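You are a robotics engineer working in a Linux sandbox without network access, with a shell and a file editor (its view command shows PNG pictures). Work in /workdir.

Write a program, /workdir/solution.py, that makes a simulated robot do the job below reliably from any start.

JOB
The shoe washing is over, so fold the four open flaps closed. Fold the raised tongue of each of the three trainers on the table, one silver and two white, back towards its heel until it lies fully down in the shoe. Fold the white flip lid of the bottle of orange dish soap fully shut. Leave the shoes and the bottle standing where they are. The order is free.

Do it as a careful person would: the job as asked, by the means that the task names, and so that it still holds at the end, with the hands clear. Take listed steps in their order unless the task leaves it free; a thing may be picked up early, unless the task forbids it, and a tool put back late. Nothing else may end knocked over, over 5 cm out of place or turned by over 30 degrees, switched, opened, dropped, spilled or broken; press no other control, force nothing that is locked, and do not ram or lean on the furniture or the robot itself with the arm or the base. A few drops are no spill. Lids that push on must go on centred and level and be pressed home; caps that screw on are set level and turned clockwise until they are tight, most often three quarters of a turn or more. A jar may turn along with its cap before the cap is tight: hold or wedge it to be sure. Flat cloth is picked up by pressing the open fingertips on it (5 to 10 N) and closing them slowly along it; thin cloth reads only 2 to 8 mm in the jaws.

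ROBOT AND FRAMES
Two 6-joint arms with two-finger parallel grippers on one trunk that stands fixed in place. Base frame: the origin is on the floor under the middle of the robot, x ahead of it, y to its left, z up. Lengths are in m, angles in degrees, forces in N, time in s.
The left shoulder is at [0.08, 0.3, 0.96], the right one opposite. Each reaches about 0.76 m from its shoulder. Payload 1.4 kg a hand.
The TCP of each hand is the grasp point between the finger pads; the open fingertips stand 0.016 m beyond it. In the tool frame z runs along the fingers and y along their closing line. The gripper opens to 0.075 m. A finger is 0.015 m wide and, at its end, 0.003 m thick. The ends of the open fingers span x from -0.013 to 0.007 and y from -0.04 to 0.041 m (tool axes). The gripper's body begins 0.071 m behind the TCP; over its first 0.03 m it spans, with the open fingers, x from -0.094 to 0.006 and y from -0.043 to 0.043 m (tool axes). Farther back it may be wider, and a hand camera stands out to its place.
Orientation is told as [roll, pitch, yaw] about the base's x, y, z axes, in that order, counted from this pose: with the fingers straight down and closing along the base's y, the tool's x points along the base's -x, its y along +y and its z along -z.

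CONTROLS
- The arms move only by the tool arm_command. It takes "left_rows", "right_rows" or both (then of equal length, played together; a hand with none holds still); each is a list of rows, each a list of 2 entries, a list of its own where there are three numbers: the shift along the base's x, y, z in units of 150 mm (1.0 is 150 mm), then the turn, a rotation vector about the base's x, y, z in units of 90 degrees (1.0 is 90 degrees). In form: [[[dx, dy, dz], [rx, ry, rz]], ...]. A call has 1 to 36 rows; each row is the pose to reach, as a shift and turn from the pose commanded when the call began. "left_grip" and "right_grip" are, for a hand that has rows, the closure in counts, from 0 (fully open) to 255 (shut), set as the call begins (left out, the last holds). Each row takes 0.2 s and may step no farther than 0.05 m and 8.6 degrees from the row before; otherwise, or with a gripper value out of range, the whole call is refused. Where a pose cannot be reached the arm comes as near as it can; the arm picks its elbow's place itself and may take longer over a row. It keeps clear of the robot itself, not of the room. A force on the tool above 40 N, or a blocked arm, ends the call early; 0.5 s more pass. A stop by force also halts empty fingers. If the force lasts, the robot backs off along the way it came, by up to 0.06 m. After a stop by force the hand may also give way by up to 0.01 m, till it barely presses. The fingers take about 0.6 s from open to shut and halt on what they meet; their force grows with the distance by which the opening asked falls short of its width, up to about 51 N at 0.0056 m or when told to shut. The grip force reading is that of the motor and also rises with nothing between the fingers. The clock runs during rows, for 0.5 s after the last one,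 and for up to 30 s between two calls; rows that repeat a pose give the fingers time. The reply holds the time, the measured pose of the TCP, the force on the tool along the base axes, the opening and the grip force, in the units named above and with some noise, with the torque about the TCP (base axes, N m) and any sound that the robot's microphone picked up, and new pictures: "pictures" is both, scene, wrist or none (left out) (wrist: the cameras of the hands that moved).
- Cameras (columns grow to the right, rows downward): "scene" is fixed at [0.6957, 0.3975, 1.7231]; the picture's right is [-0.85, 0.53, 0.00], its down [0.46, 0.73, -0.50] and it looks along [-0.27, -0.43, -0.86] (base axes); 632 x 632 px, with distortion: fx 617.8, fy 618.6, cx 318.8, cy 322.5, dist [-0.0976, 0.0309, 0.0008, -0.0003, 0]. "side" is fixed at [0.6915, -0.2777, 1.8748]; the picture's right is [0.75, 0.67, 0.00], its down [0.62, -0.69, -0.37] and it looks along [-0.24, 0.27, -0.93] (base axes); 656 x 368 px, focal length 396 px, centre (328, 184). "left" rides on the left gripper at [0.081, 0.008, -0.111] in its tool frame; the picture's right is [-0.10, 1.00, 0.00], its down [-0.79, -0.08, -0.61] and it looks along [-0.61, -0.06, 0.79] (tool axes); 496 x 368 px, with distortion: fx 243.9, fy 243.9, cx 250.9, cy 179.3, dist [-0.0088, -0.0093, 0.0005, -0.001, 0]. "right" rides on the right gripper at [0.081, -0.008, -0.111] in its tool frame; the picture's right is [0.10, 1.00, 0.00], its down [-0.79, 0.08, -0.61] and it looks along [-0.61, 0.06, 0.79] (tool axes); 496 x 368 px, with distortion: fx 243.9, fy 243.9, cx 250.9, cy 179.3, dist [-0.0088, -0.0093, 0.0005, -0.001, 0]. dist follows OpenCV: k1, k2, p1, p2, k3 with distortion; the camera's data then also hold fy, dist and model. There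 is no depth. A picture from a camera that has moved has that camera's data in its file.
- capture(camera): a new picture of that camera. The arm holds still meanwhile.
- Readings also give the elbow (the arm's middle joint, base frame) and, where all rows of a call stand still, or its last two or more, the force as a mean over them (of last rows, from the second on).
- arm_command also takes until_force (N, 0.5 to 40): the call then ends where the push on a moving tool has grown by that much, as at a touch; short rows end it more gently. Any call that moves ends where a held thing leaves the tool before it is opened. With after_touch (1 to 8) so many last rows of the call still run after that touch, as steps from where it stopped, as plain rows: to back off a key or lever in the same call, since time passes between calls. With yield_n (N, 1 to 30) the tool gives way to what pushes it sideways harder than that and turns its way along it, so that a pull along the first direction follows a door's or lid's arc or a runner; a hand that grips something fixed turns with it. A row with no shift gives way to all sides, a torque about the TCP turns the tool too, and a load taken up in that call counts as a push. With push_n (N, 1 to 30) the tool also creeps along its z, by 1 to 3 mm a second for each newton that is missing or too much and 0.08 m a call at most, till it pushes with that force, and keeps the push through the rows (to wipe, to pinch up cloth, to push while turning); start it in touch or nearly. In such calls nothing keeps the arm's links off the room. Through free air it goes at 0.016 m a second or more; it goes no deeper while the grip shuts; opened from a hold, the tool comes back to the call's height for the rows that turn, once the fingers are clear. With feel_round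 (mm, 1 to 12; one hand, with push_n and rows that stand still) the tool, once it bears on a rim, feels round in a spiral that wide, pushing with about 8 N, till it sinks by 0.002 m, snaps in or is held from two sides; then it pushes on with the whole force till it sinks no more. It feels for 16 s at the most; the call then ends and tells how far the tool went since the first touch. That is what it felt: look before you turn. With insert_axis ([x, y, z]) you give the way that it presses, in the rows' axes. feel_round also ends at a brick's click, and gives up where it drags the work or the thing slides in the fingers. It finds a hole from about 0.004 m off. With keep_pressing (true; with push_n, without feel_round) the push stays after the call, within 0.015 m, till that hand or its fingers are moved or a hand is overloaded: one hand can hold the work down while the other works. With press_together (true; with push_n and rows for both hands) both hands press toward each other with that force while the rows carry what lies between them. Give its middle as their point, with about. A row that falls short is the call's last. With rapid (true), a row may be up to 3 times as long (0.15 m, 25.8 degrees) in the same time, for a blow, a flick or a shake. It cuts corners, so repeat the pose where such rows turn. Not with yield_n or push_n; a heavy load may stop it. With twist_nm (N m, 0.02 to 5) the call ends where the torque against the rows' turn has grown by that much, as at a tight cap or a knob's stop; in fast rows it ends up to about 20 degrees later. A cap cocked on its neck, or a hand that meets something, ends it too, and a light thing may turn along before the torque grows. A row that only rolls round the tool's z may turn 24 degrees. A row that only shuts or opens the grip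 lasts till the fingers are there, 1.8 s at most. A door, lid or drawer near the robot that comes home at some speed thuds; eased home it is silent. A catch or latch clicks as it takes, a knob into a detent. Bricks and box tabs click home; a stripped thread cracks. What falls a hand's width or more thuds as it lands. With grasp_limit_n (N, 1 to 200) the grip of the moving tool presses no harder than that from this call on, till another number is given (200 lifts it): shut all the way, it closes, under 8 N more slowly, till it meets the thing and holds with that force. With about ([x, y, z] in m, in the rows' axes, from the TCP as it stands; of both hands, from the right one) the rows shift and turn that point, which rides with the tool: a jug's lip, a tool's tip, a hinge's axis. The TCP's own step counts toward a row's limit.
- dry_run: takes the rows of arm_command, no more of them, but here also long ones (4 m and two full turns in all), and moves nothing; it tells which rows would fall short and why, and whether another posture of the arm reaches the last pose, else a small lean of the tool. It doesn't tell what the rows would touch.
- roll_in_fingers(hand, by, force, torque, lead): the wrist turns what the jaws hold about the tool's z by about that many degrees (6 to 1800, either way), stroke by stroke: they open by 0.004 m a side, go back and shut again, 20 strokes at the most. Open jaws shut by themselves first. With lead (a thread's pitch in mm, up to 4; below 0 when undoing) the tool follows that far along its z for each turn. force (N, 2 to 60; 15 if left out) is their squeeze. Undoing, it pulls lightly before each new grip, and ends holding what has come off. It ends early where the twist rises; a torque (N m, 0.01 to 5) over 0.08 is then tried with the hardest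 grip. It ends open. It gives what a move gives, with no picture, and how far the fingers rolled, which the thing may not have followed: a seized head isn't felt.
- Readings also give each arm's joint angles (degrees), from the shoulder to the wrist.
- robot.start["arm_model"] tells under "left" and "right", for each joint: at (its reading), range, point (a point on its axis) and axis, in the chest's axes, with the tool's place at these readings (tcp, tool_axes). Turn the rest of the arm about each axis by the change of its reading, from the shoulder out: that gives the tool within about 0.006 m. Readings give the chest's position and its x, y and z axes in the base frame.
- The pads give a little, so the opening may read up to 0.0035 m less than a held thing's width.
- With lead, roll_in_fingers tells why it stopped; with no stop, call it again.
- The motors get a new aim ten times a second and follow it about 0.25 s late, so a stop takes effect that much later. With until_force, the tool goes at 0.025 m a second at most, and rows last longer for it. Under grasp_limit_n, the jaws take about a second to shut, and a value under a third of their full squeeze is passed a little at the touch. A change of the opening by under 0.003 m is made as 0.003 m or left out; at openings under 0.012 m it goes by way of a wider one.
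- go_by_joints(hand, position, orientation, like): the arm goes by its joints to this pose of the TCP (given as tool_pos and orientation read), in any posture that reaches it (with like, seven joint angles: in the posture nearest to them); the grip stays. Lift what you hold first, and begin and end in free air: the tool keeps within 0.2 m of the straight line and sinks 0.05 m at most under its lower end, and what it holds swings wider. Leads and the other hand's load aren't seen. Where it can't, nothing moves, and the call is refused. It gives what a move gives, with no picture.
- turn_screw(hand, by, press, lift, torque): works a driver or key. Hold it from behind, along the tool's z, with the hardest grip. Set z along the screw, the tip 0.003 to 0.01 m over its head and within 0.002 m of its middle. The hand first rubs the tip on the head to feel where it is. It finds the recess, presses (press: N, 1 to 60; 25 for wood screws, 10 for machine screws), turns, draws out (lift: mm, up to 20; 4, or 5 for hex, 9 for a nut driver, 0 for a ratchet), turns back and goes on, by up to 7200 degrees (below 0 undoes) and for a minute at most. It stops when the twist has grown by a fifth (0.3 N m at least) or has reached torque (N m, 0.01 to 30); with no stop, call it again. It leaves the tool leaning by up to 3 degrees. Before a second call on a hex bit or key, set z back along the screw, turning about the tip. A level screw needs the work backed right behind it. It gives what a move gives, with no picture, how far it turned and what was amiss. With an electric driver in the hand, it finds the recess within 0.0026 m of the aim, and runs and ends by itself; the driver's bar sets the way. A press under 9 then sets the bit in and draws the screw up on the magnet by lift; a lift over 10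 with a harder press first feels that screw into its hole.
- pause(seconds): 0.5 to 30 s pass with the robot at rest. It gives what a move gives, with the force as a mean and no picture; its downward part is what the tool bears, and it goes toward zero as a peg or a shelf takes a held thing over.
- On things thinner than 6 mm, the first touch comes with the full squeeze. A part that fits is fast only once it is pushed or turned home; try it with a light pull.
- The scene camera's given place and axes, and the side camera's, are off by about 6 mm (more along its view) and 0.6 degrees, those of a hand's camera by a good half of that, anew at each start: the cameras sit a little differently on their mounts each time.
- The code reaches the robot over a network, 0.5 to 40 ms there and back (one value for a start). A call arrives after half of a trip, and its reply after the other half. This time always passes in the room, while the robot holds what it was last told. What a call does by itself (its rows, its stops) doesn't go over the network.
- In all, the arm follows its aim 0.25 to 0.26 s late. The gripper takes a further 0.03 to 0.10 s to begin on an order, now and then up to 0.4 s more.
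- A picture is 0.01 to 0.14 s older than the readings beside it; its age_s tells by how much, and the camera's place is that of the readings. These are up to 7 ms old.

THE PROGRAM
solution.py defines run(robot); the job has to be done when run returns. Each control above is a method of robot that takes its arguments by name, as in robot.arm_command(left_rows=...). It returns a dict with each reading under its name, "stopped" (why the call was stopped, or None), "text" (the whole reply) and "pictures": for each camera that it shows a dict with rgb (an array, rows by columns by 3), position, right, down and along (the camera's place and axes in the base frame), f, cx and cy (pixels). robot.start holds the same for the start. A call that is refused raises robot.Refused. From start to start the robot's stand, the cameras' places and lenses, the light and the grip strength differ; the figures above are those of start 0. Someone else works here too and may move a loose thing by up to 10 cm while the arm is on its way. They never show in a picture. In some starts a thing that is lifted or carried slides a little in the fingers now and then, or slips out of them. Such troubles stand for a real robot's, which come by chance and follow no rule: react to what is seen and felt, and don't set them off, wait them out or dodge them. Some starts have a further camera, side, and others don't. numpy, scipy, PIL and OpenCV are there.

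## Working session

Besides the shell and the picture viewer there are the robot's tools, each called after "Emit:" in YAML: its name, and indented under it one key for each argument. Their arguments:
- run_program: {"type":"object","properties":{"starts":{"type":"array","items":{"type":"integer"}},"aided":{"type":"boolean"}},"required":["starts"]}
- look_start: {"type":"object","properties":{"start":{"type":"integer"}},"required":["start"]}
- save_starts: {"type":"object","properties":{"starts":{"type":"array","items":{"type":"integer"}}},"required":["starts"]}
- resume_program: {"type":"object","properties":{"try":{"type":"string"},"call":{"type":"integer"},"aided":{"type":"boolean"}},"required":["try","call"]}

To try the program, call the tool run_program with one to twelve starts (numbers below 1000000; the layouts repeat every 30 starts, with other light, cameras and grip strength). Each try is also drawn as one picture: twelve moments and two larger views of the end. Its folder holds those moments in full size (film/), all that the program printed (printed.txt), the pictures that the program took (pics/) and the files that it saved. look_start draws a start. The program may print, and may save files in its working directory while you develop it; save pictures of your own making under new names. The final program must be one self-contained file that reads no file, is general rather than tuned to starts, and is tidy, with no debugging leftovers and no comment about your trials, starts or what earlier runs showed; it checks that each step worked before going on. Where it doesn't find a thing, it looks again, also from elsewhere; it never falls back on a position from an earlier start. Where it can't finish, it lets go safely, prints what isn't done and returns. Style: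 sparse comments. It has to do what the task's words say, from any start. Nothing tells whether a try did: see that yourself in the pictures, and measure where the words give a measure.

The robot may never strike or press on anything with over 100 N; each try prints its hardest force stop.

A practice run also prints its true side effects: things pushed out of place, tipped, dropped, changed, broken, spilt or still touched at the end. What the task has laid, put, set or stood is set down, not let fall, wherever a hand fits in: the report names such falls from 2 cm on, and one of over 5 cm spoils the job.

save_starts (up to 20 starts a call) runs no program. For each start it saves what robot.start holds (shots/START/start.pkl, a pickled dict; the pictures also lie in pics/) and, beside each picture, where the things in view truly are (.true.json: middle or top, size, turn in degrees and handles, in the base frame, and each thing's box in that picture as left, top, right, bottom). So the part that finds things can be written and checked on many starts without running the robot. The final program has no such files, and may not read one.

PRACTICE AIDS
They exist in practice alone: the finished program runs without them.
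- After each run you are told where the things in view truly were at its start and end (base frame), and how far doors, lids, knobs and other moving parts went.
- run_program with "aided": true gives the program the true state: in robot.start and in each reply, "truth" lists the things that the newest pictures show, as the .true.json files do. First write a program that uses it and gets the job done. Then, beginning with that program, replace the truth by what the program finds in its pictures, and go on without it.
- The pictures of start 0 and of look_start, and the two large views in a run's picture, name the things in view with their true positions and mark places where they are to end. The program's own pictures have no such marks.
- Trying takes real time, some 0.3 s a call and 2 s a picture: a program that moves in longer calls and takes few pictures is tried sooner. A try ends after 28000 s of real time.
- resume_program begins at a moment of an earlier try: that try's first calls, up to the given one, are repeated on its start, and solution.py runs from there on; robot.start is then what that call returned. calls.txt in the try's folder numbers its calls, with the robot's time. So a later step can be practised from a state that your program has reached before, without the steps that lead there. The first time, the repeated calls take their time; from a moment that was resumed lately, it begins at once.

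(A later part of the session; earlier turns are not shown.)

Emit:
run_program:
  starts: [58,59,60,61,62,63,64,65,66,67,68,69]

```text
start 58: the program ran to its end; ended at 220 s after 112 calls; force stops 0; side effects: none; picture: runs/029_start58/film.png
truly, at the start (base frame, m): silver trainer tongue middle [0.472, -0.3, 0.831], turned to 100.1 degrees (shut 0.0, open 150.0); white left trainer tongue middle [0.504, -0.1, 0.832], turned to 70.0 degrees (shut 0.0, open 150.0); white right trainer tongue middle [0.504, 0.1, 0.832], turned to 70.0 degrees (shut 0.0, open 150.0); dish soap flip lid middle [0.55, 0.302, 0.987], turned to 88.0 degrees (shut 0.0, open 150.0); dish soap bottle middle [0.55, 0.28, 0.843], turned 90.0 degrees; white right trainer middle [0.572, 0.099, 0.774], turned -180.0 degrees; green brush pot middle [0.7, 0.418, 0.763], turned 90.0 degrees; silver trainer middle [0.572, -0.301, 0.775], turned -180.0 degrees; red brush pot middle [0.682, 0.518, 0.763], turned 90.0 degrees
truly, at the end (base frame, m): silver trainer tongue middle [0.572, -0.3, 0.81], turned to -0.0 degrees (shut 0.0, open 150.0); white left trainer tongue middle [0.563, -0.099, 0.805], turned to -0.0 degrees (shut 0.0, open 150.0); white right trainer tongue middle [0.565, 0.098, 0.805], turned to -0.0 degrees (shut 0.0, open 150.0); dish soap flip lid middle [0.55, 0.28, 0.973], turned to -0.0 degrees (shut 0.0, open 150.0); dish soap bottle middle [0.55, 0.28, 0.843], turned 90.0 degrees
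truly, parts that move: silver trainer tongue turns from 0 (shut) to 150 (open) degrees: 100.1 at the start, -0 to 100.1 on the way, -0 at the end; white left trainer tongue turns from 0 (shut) to 150 (open) degrees: 70 at the start, -0 to 70 on the way, -0 at the end; white right trainer tongue turns from 0 (shut) to 150 (open) degrees: 70 at the start, -0 to 70 on the way, -0 at the end; dish soap flip lid turns from 0 (shut) to 150 (open) degrees: 88 at the start, -0 to 88 on the way, -0 at the end
All four flaps are shut.

start 59: the program ran to its end; ended at 237 s after 126 calls; force stops 0; side effects: none; picture: runs/029_start59/film.png
truly, at the start (base frame, m): silver trainer tongue middle [0.472, -0.3, 0.831], turned to 100.1 degrees (shut 0.0, open 150.0); white left trainer tongue middle [0.504, -0.1, 0.832], turned to 70.0 degrees (shut 0.0, open 150.0); white right trainer tongue middle [0.504, 0.1, 0.832], turned to 70.0 degrees (shut 0.0, open 150.0); dish soap flip lid middle [0.55, 0.302, 0.987], turned to 88.0 degrees (shut 0.0, open 150.0); dish soap bottle middle [0.55, 0.28, 0.843], turned 90.0 degrees; silver trainer middle [0.572, -0.301, 0.775], turned -180.0 degrees; white left trainer middle [0.572, -0.099, 0.774], turned 180.0 degrees; white right trainer middle [0.572, 0.099, 0.774], turned -180.0 degrees; green brush pot middle [0.7, 0.418, 0.763], turned 90.0 degrees; red brush pot middle [0.682, 0.518, 0.763], turned 90.0 degrees
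truly, at the end (base frame, m): silver trainer tongue middle [0.572, -0.3, 0.81], turned to -0.0 degrees (shut 0.0, open 150.0); white left trainer tongue middle [0.562, -0.1, 0.805], turned to -0.0 degrees (shut 0.0, open 150.0); white right trainer tongue middle [0.567, 0.099, 0.805], turned to -0.0 degrees (shut 0.0, open 150.0); dish soap flip lid middle [0.55, 0.28, 0.973], turned to -0.0 degrees (shut 0.0, open 150.0); dish soap bottle middle [0.55, 0.28, 0.843], turned 90.0 degrees; silver trainer middle [0.572, -0.301, 0.775], turned -180.0 degrees
truly, parts that move: silver trainer tongue turns from 0 (shut) to 150 (open) degrees: 100.1 at the start, -0 to 100.1 on the way, -0 at the end; white left trainer tongue turns from 0 (shut) to 150 (open) degrees: 70 at the start, 0 to 70 on the way, -0 at the end; white right trainer tongue turns from 0 (shut) to 150 (open) degrees: 70 at the start, -0 to 70 on the way, -0 at the end; dish soap flip lid turns from 0 (shut) to 150 (open) degrees: 88 at the start, -0 to 88 on the way, -0 at the end
All four flaps are shut.

start 60: the program ran to its end; ended at 238 s after 123 calls; force stops 0; side effects: none; picture: runs/029_start60/film.png
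truly, at the start (base frame, m): silver trainer tongue middle [0.522, -0.3, 0.831], turned to 100.1 degrees (shut 0.0, open 150.0); white left trainer tongue middle [0.554, -0.1, 0.832], turned to 70.0 degrees (shut 0.0, open 150.0); white right trainer tongue middle [0.554, 0.1, 0.832], turned to 70.0 degrees (shut 0.0, open 150.0); dish soap flip lid middle [0.6, 0.302, 0.987], turned to 88.0 degrees (shut 0.0, open 150.0); dish soap bottle middle [0.6, 0.28, 0.843], turned 90.0 degrees; white right trainer middle [0.622, 0.099, 0.774], turned -180.0 degrees; green brush pot middle [0.75, 0.418, 0.763], turned 90.0 degrees; silver trainer middle [0.622, -0.301, 0.775], turned -180.0 degrees; red brush pot middle [0.732, 0.518, 0.763], turned 90.0 degrees
truly, at the end (base frame, m): silver trainer tongue middle [0.623, -0.301, 0.81], turned to -0.0 degrees (shut 0.0, open 150.0); white left trainer tongue middle [0.612, -0.1, 0.805], turned to -0.0 degrees (shut 0.0, open 150.0); white right trainer tongue middle [0.614, 0.1, 0.805], turned to -0.0 degrees (shut 0.0, open 150.0); dish soap flip lid middle [0.6, 0.28, 0.973], turned to -0.0 degrees (shut 0.0, open 150.0); dish soap bottle middle [0.6, 0.28, 0.843], turned 90.0 degrees
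truly, parts that move: silver trainer tongue turns from 0 (shut) to 150 (open) degrees: 100.1 at the start, -0 to 100.1 on the way, -0 at the end; white left trainer tongue turns from 0 (shut) to 150 (open) degrees: 70 at the start, -0 to 70 on the way, -0 at the end; white right trainer tongue turns from 0 (shut) to 150 (open) degrees: 70 at the start, -0 to 70 on the way, -0 at the end; dish soap flip lid turns from 0 (shut) to 150 (open) degrees: 88 at the start, -0 to 88 on the way, -0 at the end
All four flaps are shut.

start 61: the program ran to its end; ended at 223 s after 113 calls; force stops 0; side effects: none; picture: runs/029_start61/film.png
truly, at the start (base frame, m): silver trainer tongue middle [0.422, -0.3, 0.831], turned to 100.1 degrees (shut 0.0, open 150.0); white left trainer tongue middle [0.454, -0.1, 0.832], turned to 70.0 degrees (shut 0.0, open 150.0); white right trainer tongue middle [0.454, 0.1, 0.832], turned to 70.0 degrees (shut 0.0, open 150.0); dish soap flip lid middle [0.5, 0.302, 0.987], turned to 88.0 degrees (shut 0.0, open 150.0); silver trainer middle [0.522, -0.301, 0.775], turned -180.0 degrees; dish soap bottle middle [0.5, 0.28, 0.843], turned 90.0 degrees; white left trainer middle [0.522, -0.099, 0.774], turned 180.0 degrees; white right trainer middle [0.522, 0.099, 0.774], turned -180.0 degrees; green brush pot middle [0.65, 0.418, 0.763], turned 90.0 degrees; red brush pot middle [0.632, 0.518, 0.763], turned 90.0 degrees
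truly, at the end (base frame, m): silver trainer tongue middle [0.522, -0.301, 0.81], turned to -0.0 degrees (shut 0.0, open 150.0); white left trainer tongue middle [0.512, -0.1, 0.805], turned to -0.0 degrees (shut 0.0, open 150.0); white right trainer tongue middle [0.516, 0.099, 0.805], turned to -0.0 degrees (shut 0.0, open 150.0); dish soap flip lid middle [0.5, 0.28, 0.973], turned to -0.0 degrees (shut 0.0, open 150.0); dish soap bottle middle [0.5, 0.28, 0.843], turned 90.0 degrees; silver trainer middle [0.522, -0.301, 0.775], turned -180.0 degrees
truly, parts that move: silver trainer tongue turns from 0 (shut) to 150 (open) degrees: 100.1 at the start, -0 to 100.1 on the way, -0 at the end; white left trainer tongue turns from 0 (shut) to 150 (open) degrees: 70 at the start, -0 to 70 on the way, -0 at the end; white right trainer tongue turns from 0 (shut) to 150 (open) degrees: 70 at the start, -0 to 70 on the way, -0 at the end; dish soap flip lid turns from 0 (shut) to 150 (open) degrees: 88 at the start, -0 to 88 on the way, -0 at the end
All four flaps are shut.

start 62: the program ran to its end; ended at 237 s after 123 calls; force stops 0; side effects: none; picture: runs/029_start62/film.png
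truly, at the start (base frame, m): silver trainer tongue middle [0.472, -0.3, 0.831], turned to 100.1 degrees (shut 0.0, open 150.0); white left trainer tongue middle [0.504, -0.1, 0.832], turned to 70.0 degrees (shut 0.0, open 150.0); white right trainer tongue middle [0.504, 0.1, 0.832], turned to 70.0 degrees (shut 0.0, open 150.0); dish soap flip lid middle [0.55, 0.302, 0.987], turned to 88.0 degrees (shut 0.0, open 150.0); dish soap bottle middle [0.55, 0.28, 0.843], turned 90.0 degrees; white right trainer middle [0.572, 0.099, 0.774], turned -180.0 degrees; green brush pot middle [0.7, 0.418, 0.763], turned 90.0 degrees; silver trainer middle [0.572, -0.301, 0.775], turned -180.0 degrees; red brush pot middle [0.682, 0.518, 0.763], turned 90.0 degrees
truly, at the end (base frame, m): silver trainer tongue middle [0.572, -0.3, 0.81], turned to 0.2 degrees (shut 0.0, open 150.0); white left trainer tongue middle [0.562, -0.1, 0.805], turned to -0.0 degrees (shut 0.0, open 150.0); white right trainer tongue middle [0.562, 0.1, 0.805], turned to -0.0 degrees (shut 0.0, open 150.0); dish soap flip lid middle [0.55, 0.28, 0.973], turned to -0.0 degrees (shut 0.0, open 150.0); dish soap bottle middle [0.55, 0.28, 0.843], turned 90.0 degrees; silver trainer middle [0.572, -0.301, 0.775], turned -180.0 degrees
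truly, parts that move: silver trainer tongue turns from 0 (shut) to 150 (open) degrees: 100.1 at the start, -0 to 100.1 on the way, 0.2 at the end; white left trainer tongue turns from 0 (shut) to 150 (open) degrees: 70 at the start, -0 to 70 on the way, -0 at the end; white right trainer tongue turns from 0 (shut) to 150 (open) degrees: 70 at the start, -0 to 70 on the way, -0 at the end; dish soap flip lid turns from 0 (shut) to 150 (open) degrees: 88 at the start, -0 to 88 on the way, -0 at the end
All four flaps are shut.

start 63: the program ran to its end; ended at 237 s after 125 calls; force stops 0; side effects: none; picture: runs/029_start63/film.png
truly, at the start (base frame, m): silver trainer tongue middle [0.522, -0.3, 0.831], turned to 100.1 degrees (shut 0.0, open 150.0); white left trainer tongue middle [0.554, -0.1, 0.832], turned to 70.0 degrees (shut 0.0, open 150.0); white right trainer tongue middle [0.554, 0.1, 0.832], turned to 70.0 degrees (shut 0.0, open 150.0); dish soap flip lid middle [0.6, 0.302, 0.987], turned to 88.0 degrees (shut 0.0, open 150.0); dish soap bottle middle [0.6, 0.28, 0.843], turned 90.0 degrees; white right trainer middle [0.622, 0.099, 0.774], turned -180.0 degrees; green brush pot middle [0.75, 0.418, 0.763], turned 90.0 degrees; silver trainer middle [0.622, -0.301, 0.775], turned -180.0 degrees; red brush pot middle [0.732, 0.518, 0.763], turned 90.0 degrees
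truly, at the end (base frame, m): silver trainer tongue middle [0.623, -0.301, 0.81], turned to -0.0 degrees (shut 0.0, open 150.0); white left trainer tongue middle [0.612, -0.1, 0.805], turned to -0.0 degrees (shut 0.0, open 150.0); white right trainer tongue middle [0.613, 0.099, 0.805], turned to -0.0 degrees (shut 0.0, open 150.0); dish soap flip lid middle [0.6, 0.28, 0.973], turned to -0.0 degrees (shut 0.0, open 150.0); dish soap bottle middle [0.6, 0.28, 0.843], turned 90.0 degrees
truly, parts that move: silver trainer tongue turns from 0 (shut) to 150 (open) degrees: 100.1 at the start, -0 to 100.1 on the way, -0 at the end; white left trainer tongue turns from 0 (shut) to 150 (open) degrees: 70 at the start, -0 to 70 on the way, -0 at the end; white right trainer tongue turns from 0 (shut) to 150 (open) degrees: 70 at the start, -0 to 70 on the way, -0 at the end; dish soap flip lid turns from 0 (shut) to 150 (open) degrees: 88 at the start, -0 to 88 on the way, -0 at the end
All four flaps are shut.

start 64: the program ran to its end; ended at 227 s after 113 calls; force stops 0; side effects: none; picture: runs/029_start64/film.png
truly, at the start (base frame, m): silver trainer tongue middle [0.422, -0.3, 0.831], turned to 100.1 degrees (shut 0.0, open 150.0); white left trainer tongue middle [0.454, -0.1, 0.832], turned to 70.0 degrees (shut 0.0, open 150.0); white right trainer tongue middle [0.454, 0.1, 0.832], turned to 70.0 degrees (shut 0.0, open 150.0); dish soap flip lid middle [0.5, 0.302, 0.987], turned to 88.0 degrees (shut 0.0, open 150.0); silver trainer middle [0.522, -0.301, 0.775], turned -180.0 degrees; dish soap bottle middle [0.5, 0.28, 0.843], turned 90.0 degrees; white left trainer middle [0.522, -0.099, 0.774], turned 180.0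 degrees; white right trainer middle [0.522, 0.099, 0.774], turned -180.0 degrees; green brush pot middle [0.65, 0.418, 0.763], turned 90.0 degrees; red brush pot middle [0.632, 0.518, 0.763], turned 90.0 degrees
truly, at the end (base frame, m): silver trainer tongue middle [0.524, -0.301, 0.81], turned to -0.0 degrees (shut 0.0, open 150.0); white left trainer tongue middle [0.512, -0.1, 0.805], turned to -0.0 degrees (shut 0.0, open 150.0); white right trainer tongue middle [0.515, 0.099, 0.805], turned to -0.0 degrees (shut 0.0, open 150.0); dish soap flip lid middle [0.5, 0.28, 0.973], turned to -0.0 degrees (shut 0.0, open 150.0); dish soap bottle middle [0.5, 0.28, 0.843], turned 90.0 degrees; silver trainer middle [0.524, -0.302, 0.775], turned -180.0 degrees; red brush pot middle [0.632, 0.518, 0.763], turned 90.0 degrees
truly, parts that move: silver trainer tongue turns from 0 (shut) to 150 (open) degrees: 100.1 at the start, -0 to 100.1 on the way, -0 at the end; white left trainer tongue turns from 0 (shut) to 150 (open) degrees: 70 at the start, -0 to 70 on the way, -0 at the end; white right trainer tongue turns from 0 (shut) to 150 (open) degrees: 70 at the start, -0 to 70 on the way, -0 at the end; dish soap flip lid turns from 0 (shut) to 150 (open) degrees: 88 at the start, -0 to 88 on the way, -0 at the end
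All four flaps are shut.

start 65: the program ran to its end; ended at 227 s after 115 calls; force stops 0; side effects: none; picture: runs/029_start65/film.png
truly, at the start (base frame, m): silver trainer tongue middle [0.472, -0.3, 0.831], turned to 100.1 degrees (shut 0.0, open 150.0); white left trainer tongue middle [0.504, -0.1, 0.832], turned to 70.0 degrees (shut 0.0, open 150.0); white right trainer tongue middle [0.504, 0.1, 0.832], turned to 70.0 degrees (shut 0.0, open 150.0); dish soap flip lid middle [0.55, 0.302, 0.987], turned to 88.0 degrees (shut 0.0, open 150.0); dish soap bottle middle [0.55, 0.28, 0.843], turned 90.0 degrees; white right trainer middle [0.572, 0.099, 0.774], turned -180.0 degrees; green brush pot middle [0.7, 0.418, 0.763], turned 90.0 degrees; silver trainer middle [0.572, -0.301, 0.775], turned -180.0 degrees; red brush pot middle [0.682, 0.518, 0.763], turned 90.0 degrees
truly, at the end (base frame, m): silver trainer tongue middle [0.572, -0.301, 0.81], turned to -0.0 degrees (shut 0.0, open 150.0); white left trainer tongue middle [0.562, -0.1, 0.805], turned to -0.0 degrees (shut 0.0, open 150.0); white right trainer tongue middle [0.566, 0.098, 0.805], turned to -0.0 degrees (shut 0.0, open 150.0); dish soap flip lid middle [0.55, 0.28, 0.973], turned to -0.0 degrees (shut 0.0, open 150.0); dish soap bottle middle [0.55, 0.28, 0.843], turned 90.0 degrees; silver trainer middle [0.572, -0.301, 0.775], turned -180.0 degrees
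truly, parts that move: silver trainer tongue turns from 0 (shut) to 150 (open) degrees: 100.1 at the start, -0 to 100.1 on the way, -0 at the end; white left trainer tongue turns from 0 (shut) to 150 (open) degrees: 70 at the start, -0 to 70 on the way, -0 at the end; white right trainer tongue turns from 0 (shut) to 150 (open) degrees: 70 at the start, -0 to 70 on the way, -0 at the end; dish soap flip lid turns from 0 (shut) to 150 (open) degrees: 88 at the start, -0 to 88 on the way, -0 at the end
All four flaps are shut.

start 66: the program ran to its end; ended at 247 s after 131 calls; force stops 0; side effects: none; picture: runs/029_start66/film.png
truly, at the start (base frame, m): silver trainer tongue middle [0.522, -0.3, 0.831], turned to 100.1 degrees (shut 0.0, open 150.0); white left trainer tongue middle [0.554, -0.1, 0.832], turned to 70.0 degrees (shut 0.0, open 150.0); white right trainer tongue middle [0.554, 0.1, 0.832], turned to 70.0 degrees (shut 0.0, open 150.0); dish soap flip lid middle [0.6, 0.302, 0.987], turned to 88.0 degrees (shut 0.0, open 150.0); dish soap bottle middle [0.6, 0.28, 0.843], turned 90.0 degrees; white right trainer middle [0.622, 0.099, 0.774], turned -180.0 degrees; green brush pot middle [0.75, 0.418, 0.763], turned 90.0 degrees; silver trainer middle [0.622, -0.301, 0.775], turned -180.0 degrees; red brush pot middle [0.732, 0.518, 0.763], turned 90.0 degrees
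truly, at the end (base frame, m): silver trainer tongue middle [0.624, -0.301, 0.81], turned to -0.0 degrees (shut 0.0, open 150.0); white left trainer tongue middle [0.612, -0.1, 0.805], turned to -0.0 degrees (shut 0.0, open 150.0); white right trainer tongue middle [0.613, 0.1, 0.805], turned to -0.0 degrees (shut 0.0, open 150.0); dish soap flip lid middle [0.6, 0.28, 0.973], turned to -0.0 degrees (shut 0.0, open 150.0); dish soap bottle middle [0.6, 0.28, 0.843], turned 90.0 degrees
truly, parts that move: silver trainer tongue turns from 0 (shut) to 150 (open) degrees: 100.1 at the start, -0 to 100.1 on the way, -0 at the end; white left trainer tongue turns from 0 (shut) to 150 (open) degrees: 70 at the start, -0 to 70 on the way, -0 at the end; white right trainer tongue turns from 0 (shut) to 150 (open) degrees: 70 at the start, -0 to 70 on the way, -0 at the end; dish soap flip lid turns from 0 (shut) to 150 (open) degrees: 88 at the start, -0 to 88 on the way, -0 at the end
All four flaps are shut.

start 67: the program ran to its end; ended at 225 s after 114 calls; force stops 0; side effects: none; picture: runs/029_start67/film.png
truly, at the start (base frame, m): silver trainer tongue middle [0.422, -0.3, 0.831], turned to 100.1 degrees (shut 0.0, open 150.0); white left trainer tongue middle [0.454, -0.1, 0.832], turned to 70.0 degrees (shut 0.0, open 150.0); white right trainer tongue middle [0.454, 0.1, 0.832], turned to 70.0 degrees (shut 0.0, open 150.0); dish soap flip lid middle [0.5, 0.302, 0.987], turned to 88.0 degrees (shut 0.0, open 150.0); silver trainer middle [0.522, -0.301, 0.775], turned -180.0 degrees; dish soap bottle middle [0.5, 0.28, 0.843], turned 90.0 degrees; white left trainer middle [0.522, -0.099, 0.774], turned 180.0 degrees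; white right trainer middle [0.522, 0.099, 0.774], turned -180.0 degrees; green brush pot middle [0.65, 0.418, 0.763], turned 90.0 degrees; red brush pot middle [0.632, 0.518, 0.763], turned 90.0 degrees
truly, at the end (base frame, m): silver trainer tongue middle [0.522, -0.301, 0.81], turned to -0.0 degrees (shut 0.0, open 150.0); white left trainer tongue middle [0.512, -0.1, 0.805], turned to -0.0 degrees (shut 0.0, open 150.0); white right trainer tongue middle [0.514, 0.1, 0.805], turned to -0.0 degrees (shut 0.0, open 150.0); dish soap flip lid middle [0.5, 0.28, 0.973], turned to -0.0 degrees (shut 0.0, open 150.0); dish soap bottle middle [0.5, 0.28, 0.843], turned 90.0 degrees; silver trainer middle [0.522, -0.301, 0.775], turned -180.0 degrees; red brush pot middle [0.632, 0.518, 0.763], turned 90.0 degrees
truly, parts that move: silver trainer tongue turns from 0 (shut) to 150 (open) degrees: 100.1 at the start, -0 to 100.1 on the way, -0 at the end; white left trainer tongue turns from 0 (shut) to 150 (open) degrees: 70 at the start, -0 to 70 on the way, -0 at the end; white right trainer tongue turns from 0 (shut) to 150 (open) degrees: 70 at the start, -0 to 70 on the way, -0 at the end; dish soap flip lid turns from 0 (shut) to 150 (open) degrees: 88 at the start, -0 to 88 on the way, -0 at the end
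All four flaps are shut.

start 68: the program ran to its end; ended at 222 s after 115 calls; force stops 0; side effects: none; picture: runs/029_start68/film.png
truly, at the start (base frame, m): silver trainer tongue middle [0.472, -0.3, 0.831], turned to 100.1 degrees (shut 0.0, open 150.0); white left trainer tongue middle [0.504, -0.1, 0.832], turned to 70.0 degrees (shut 0.0, open 150.0); white right trainer tongue middle [0.504, 0.1, 0.832], turned to 70.0 degrees (shut 0.0, open 150.0); dish soap flip lid middle [0.55, 0.302, 0.987], turned to 88.0 degrees (shut 0.0, open 150.0); dish soap bottle middle [0.55, 0.28, 0.843], turned 90.0 degrees; white right trainer middle [0.572, 0.099, 0.774], turned -180.0 degrees; green brush pot middle [0.7, 0.418, 0.763], turned 90.0 degrees; silver trainer middle [0.572, -0.301, 0.775], turned -180.0 degrees; red brush pot middle [0.682, 0.518, 0.763], turned 90.0 degrees
truly, at the end (base frame, m): silver trainer tongue middle [0.572, -0.3, 0.81], turned to -0.0 degrees (shut 0.0, open 150.0); white left trainer tongue middle [0.562, -0.1, 0.805], turned to -0.0 degrees (shut 0.0, open 150.0); white right trainer tongue middle [0.564, 0.1, 0.805], turned to -0.0 degrees (shut 0.0, open 150.0); dish soap flip lid middle [0.55, 0.28, 0.973], turned to -0.0 degrees (shut 0.0, open 150.0); dish soap bottle middle [0.55, 0.28, 0.843], turned 90.0 degrees; silver trainer middle [0.572, -0.301, 0.775], turned -180.0 degrees
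truly, parts that move: silver trainer tongue turns from 0 (shut) to 150 (open) degrees: 100.1 at the start, -0 to 100.1 on the way, -0 at the end; white left trainer tongue turns from 0 (shut) to 150 (open) degrees: 70 at the start, -0 to 70 on the way, -0 at the end; white right trainer tongue turns from 0 (shut) to 150 (open) degrees: 70 at the start, -0 to 70 on the way, -0 at the end; dish soap flip lid turns from 0 (shut) to 150 (open) degrees: 88 at the start, -0 to 88 on the way, -0 at the end
All four flaps are shut.

start 69: the program ran to its end; ended at 242 s after 121 calls; force stops 0; side effects: none; picture: runs/029_start69/film.png
truly, at the start (base frame, m): silver trainer tongue middle [0.522, -0.3, 0.831], turned to 100.1 degrees (shut 0.0, open 150.0); white left trainer tongue middle [0.554, -0.1, 0.832], turned to 70.0 degrees (shut 0.0, open 150.0); white right trainer tongue middle [0.554, 0.1, 0.832], turned to 70.0 degrees (shut 0.0, open 150.0); dish soap flip lid middle [0.6, 0.302, 0.987], turned to 88.0 degrees (shut 0.0, open 150.0); dish soap bottle middle [0.6, 0.28, 0.843], turned 90.0 degrees; white right trainer middle [0.622, 0.099, 0.774], turned -180.0 degrees; green brush pot middle [0.75, 0.418, 0.763], turned 90.0 degrees; silver trainer middle [0.622, -0.301, 0.775], turned -180.0 degrees; red brush pot middle [0.732, 0.518, 0.763], turned 90.0 degrees
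truly, at the end (base frame, m): silver trainer tongue middle [0.622, -0.301, 0.81], turned to -0.0 degrees (shut 0.0, open 150.0); white left trainer tongue middle [0.613, -0.1, 0.805], turned to -0.0 degrees (shut 0.0, open 150.0); white right trainer tongue middle [0.613, 0.1, 0.805], turned to -0.0 degrees (shut 0.0, open 150.0); dish soap flip lid middle [0.6, 0.28, 0.973], turned to -0.0 degrees (shut 0.0, open 150.0); dish soap bottle middle [0.6, 0.28, 0.843], turned 90.0 degrees
truly, parts that move: silver trainer tongue turns from 0 (shut) to 150 (open) degrees: 100.1 at the start, -0 to 100.1 on the way, -0 at the end; white left trainer tongue turns from 0 (shut) to 150 (open) degrees: 70 at the start, -0 to 70 on the way, -0 at the end; white right trainer tongue turns from 0 (shut) to 150 (open) degrees: 70 at the start, -0 to 70 on the way, -0 at the end; dish soap flip lid turns from 0 (shut) to 150 (open) degrees: 88 at the start, -0 to 88 on the way, -0 at the end
All four flaps are shut.
```

```bash
cd /workdir; cmp solution.py dev/core.py && cmp solution.py runs/029_start69/solution.py && echo same; grep -nE "truth|open\(|pickle|imwrite|imread|hook" solution.py; grep -n "^import\|^from\|print(" solution.py; wc -l solution.py
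```

```text
same
5:import cv2
6:import numpy as np
7:from scipy.spatial.transform import Rotation
702:    print("Not done: " + "; ".join(left_over) if left_over else "All four flaps are shut.")
702 solution.py
```

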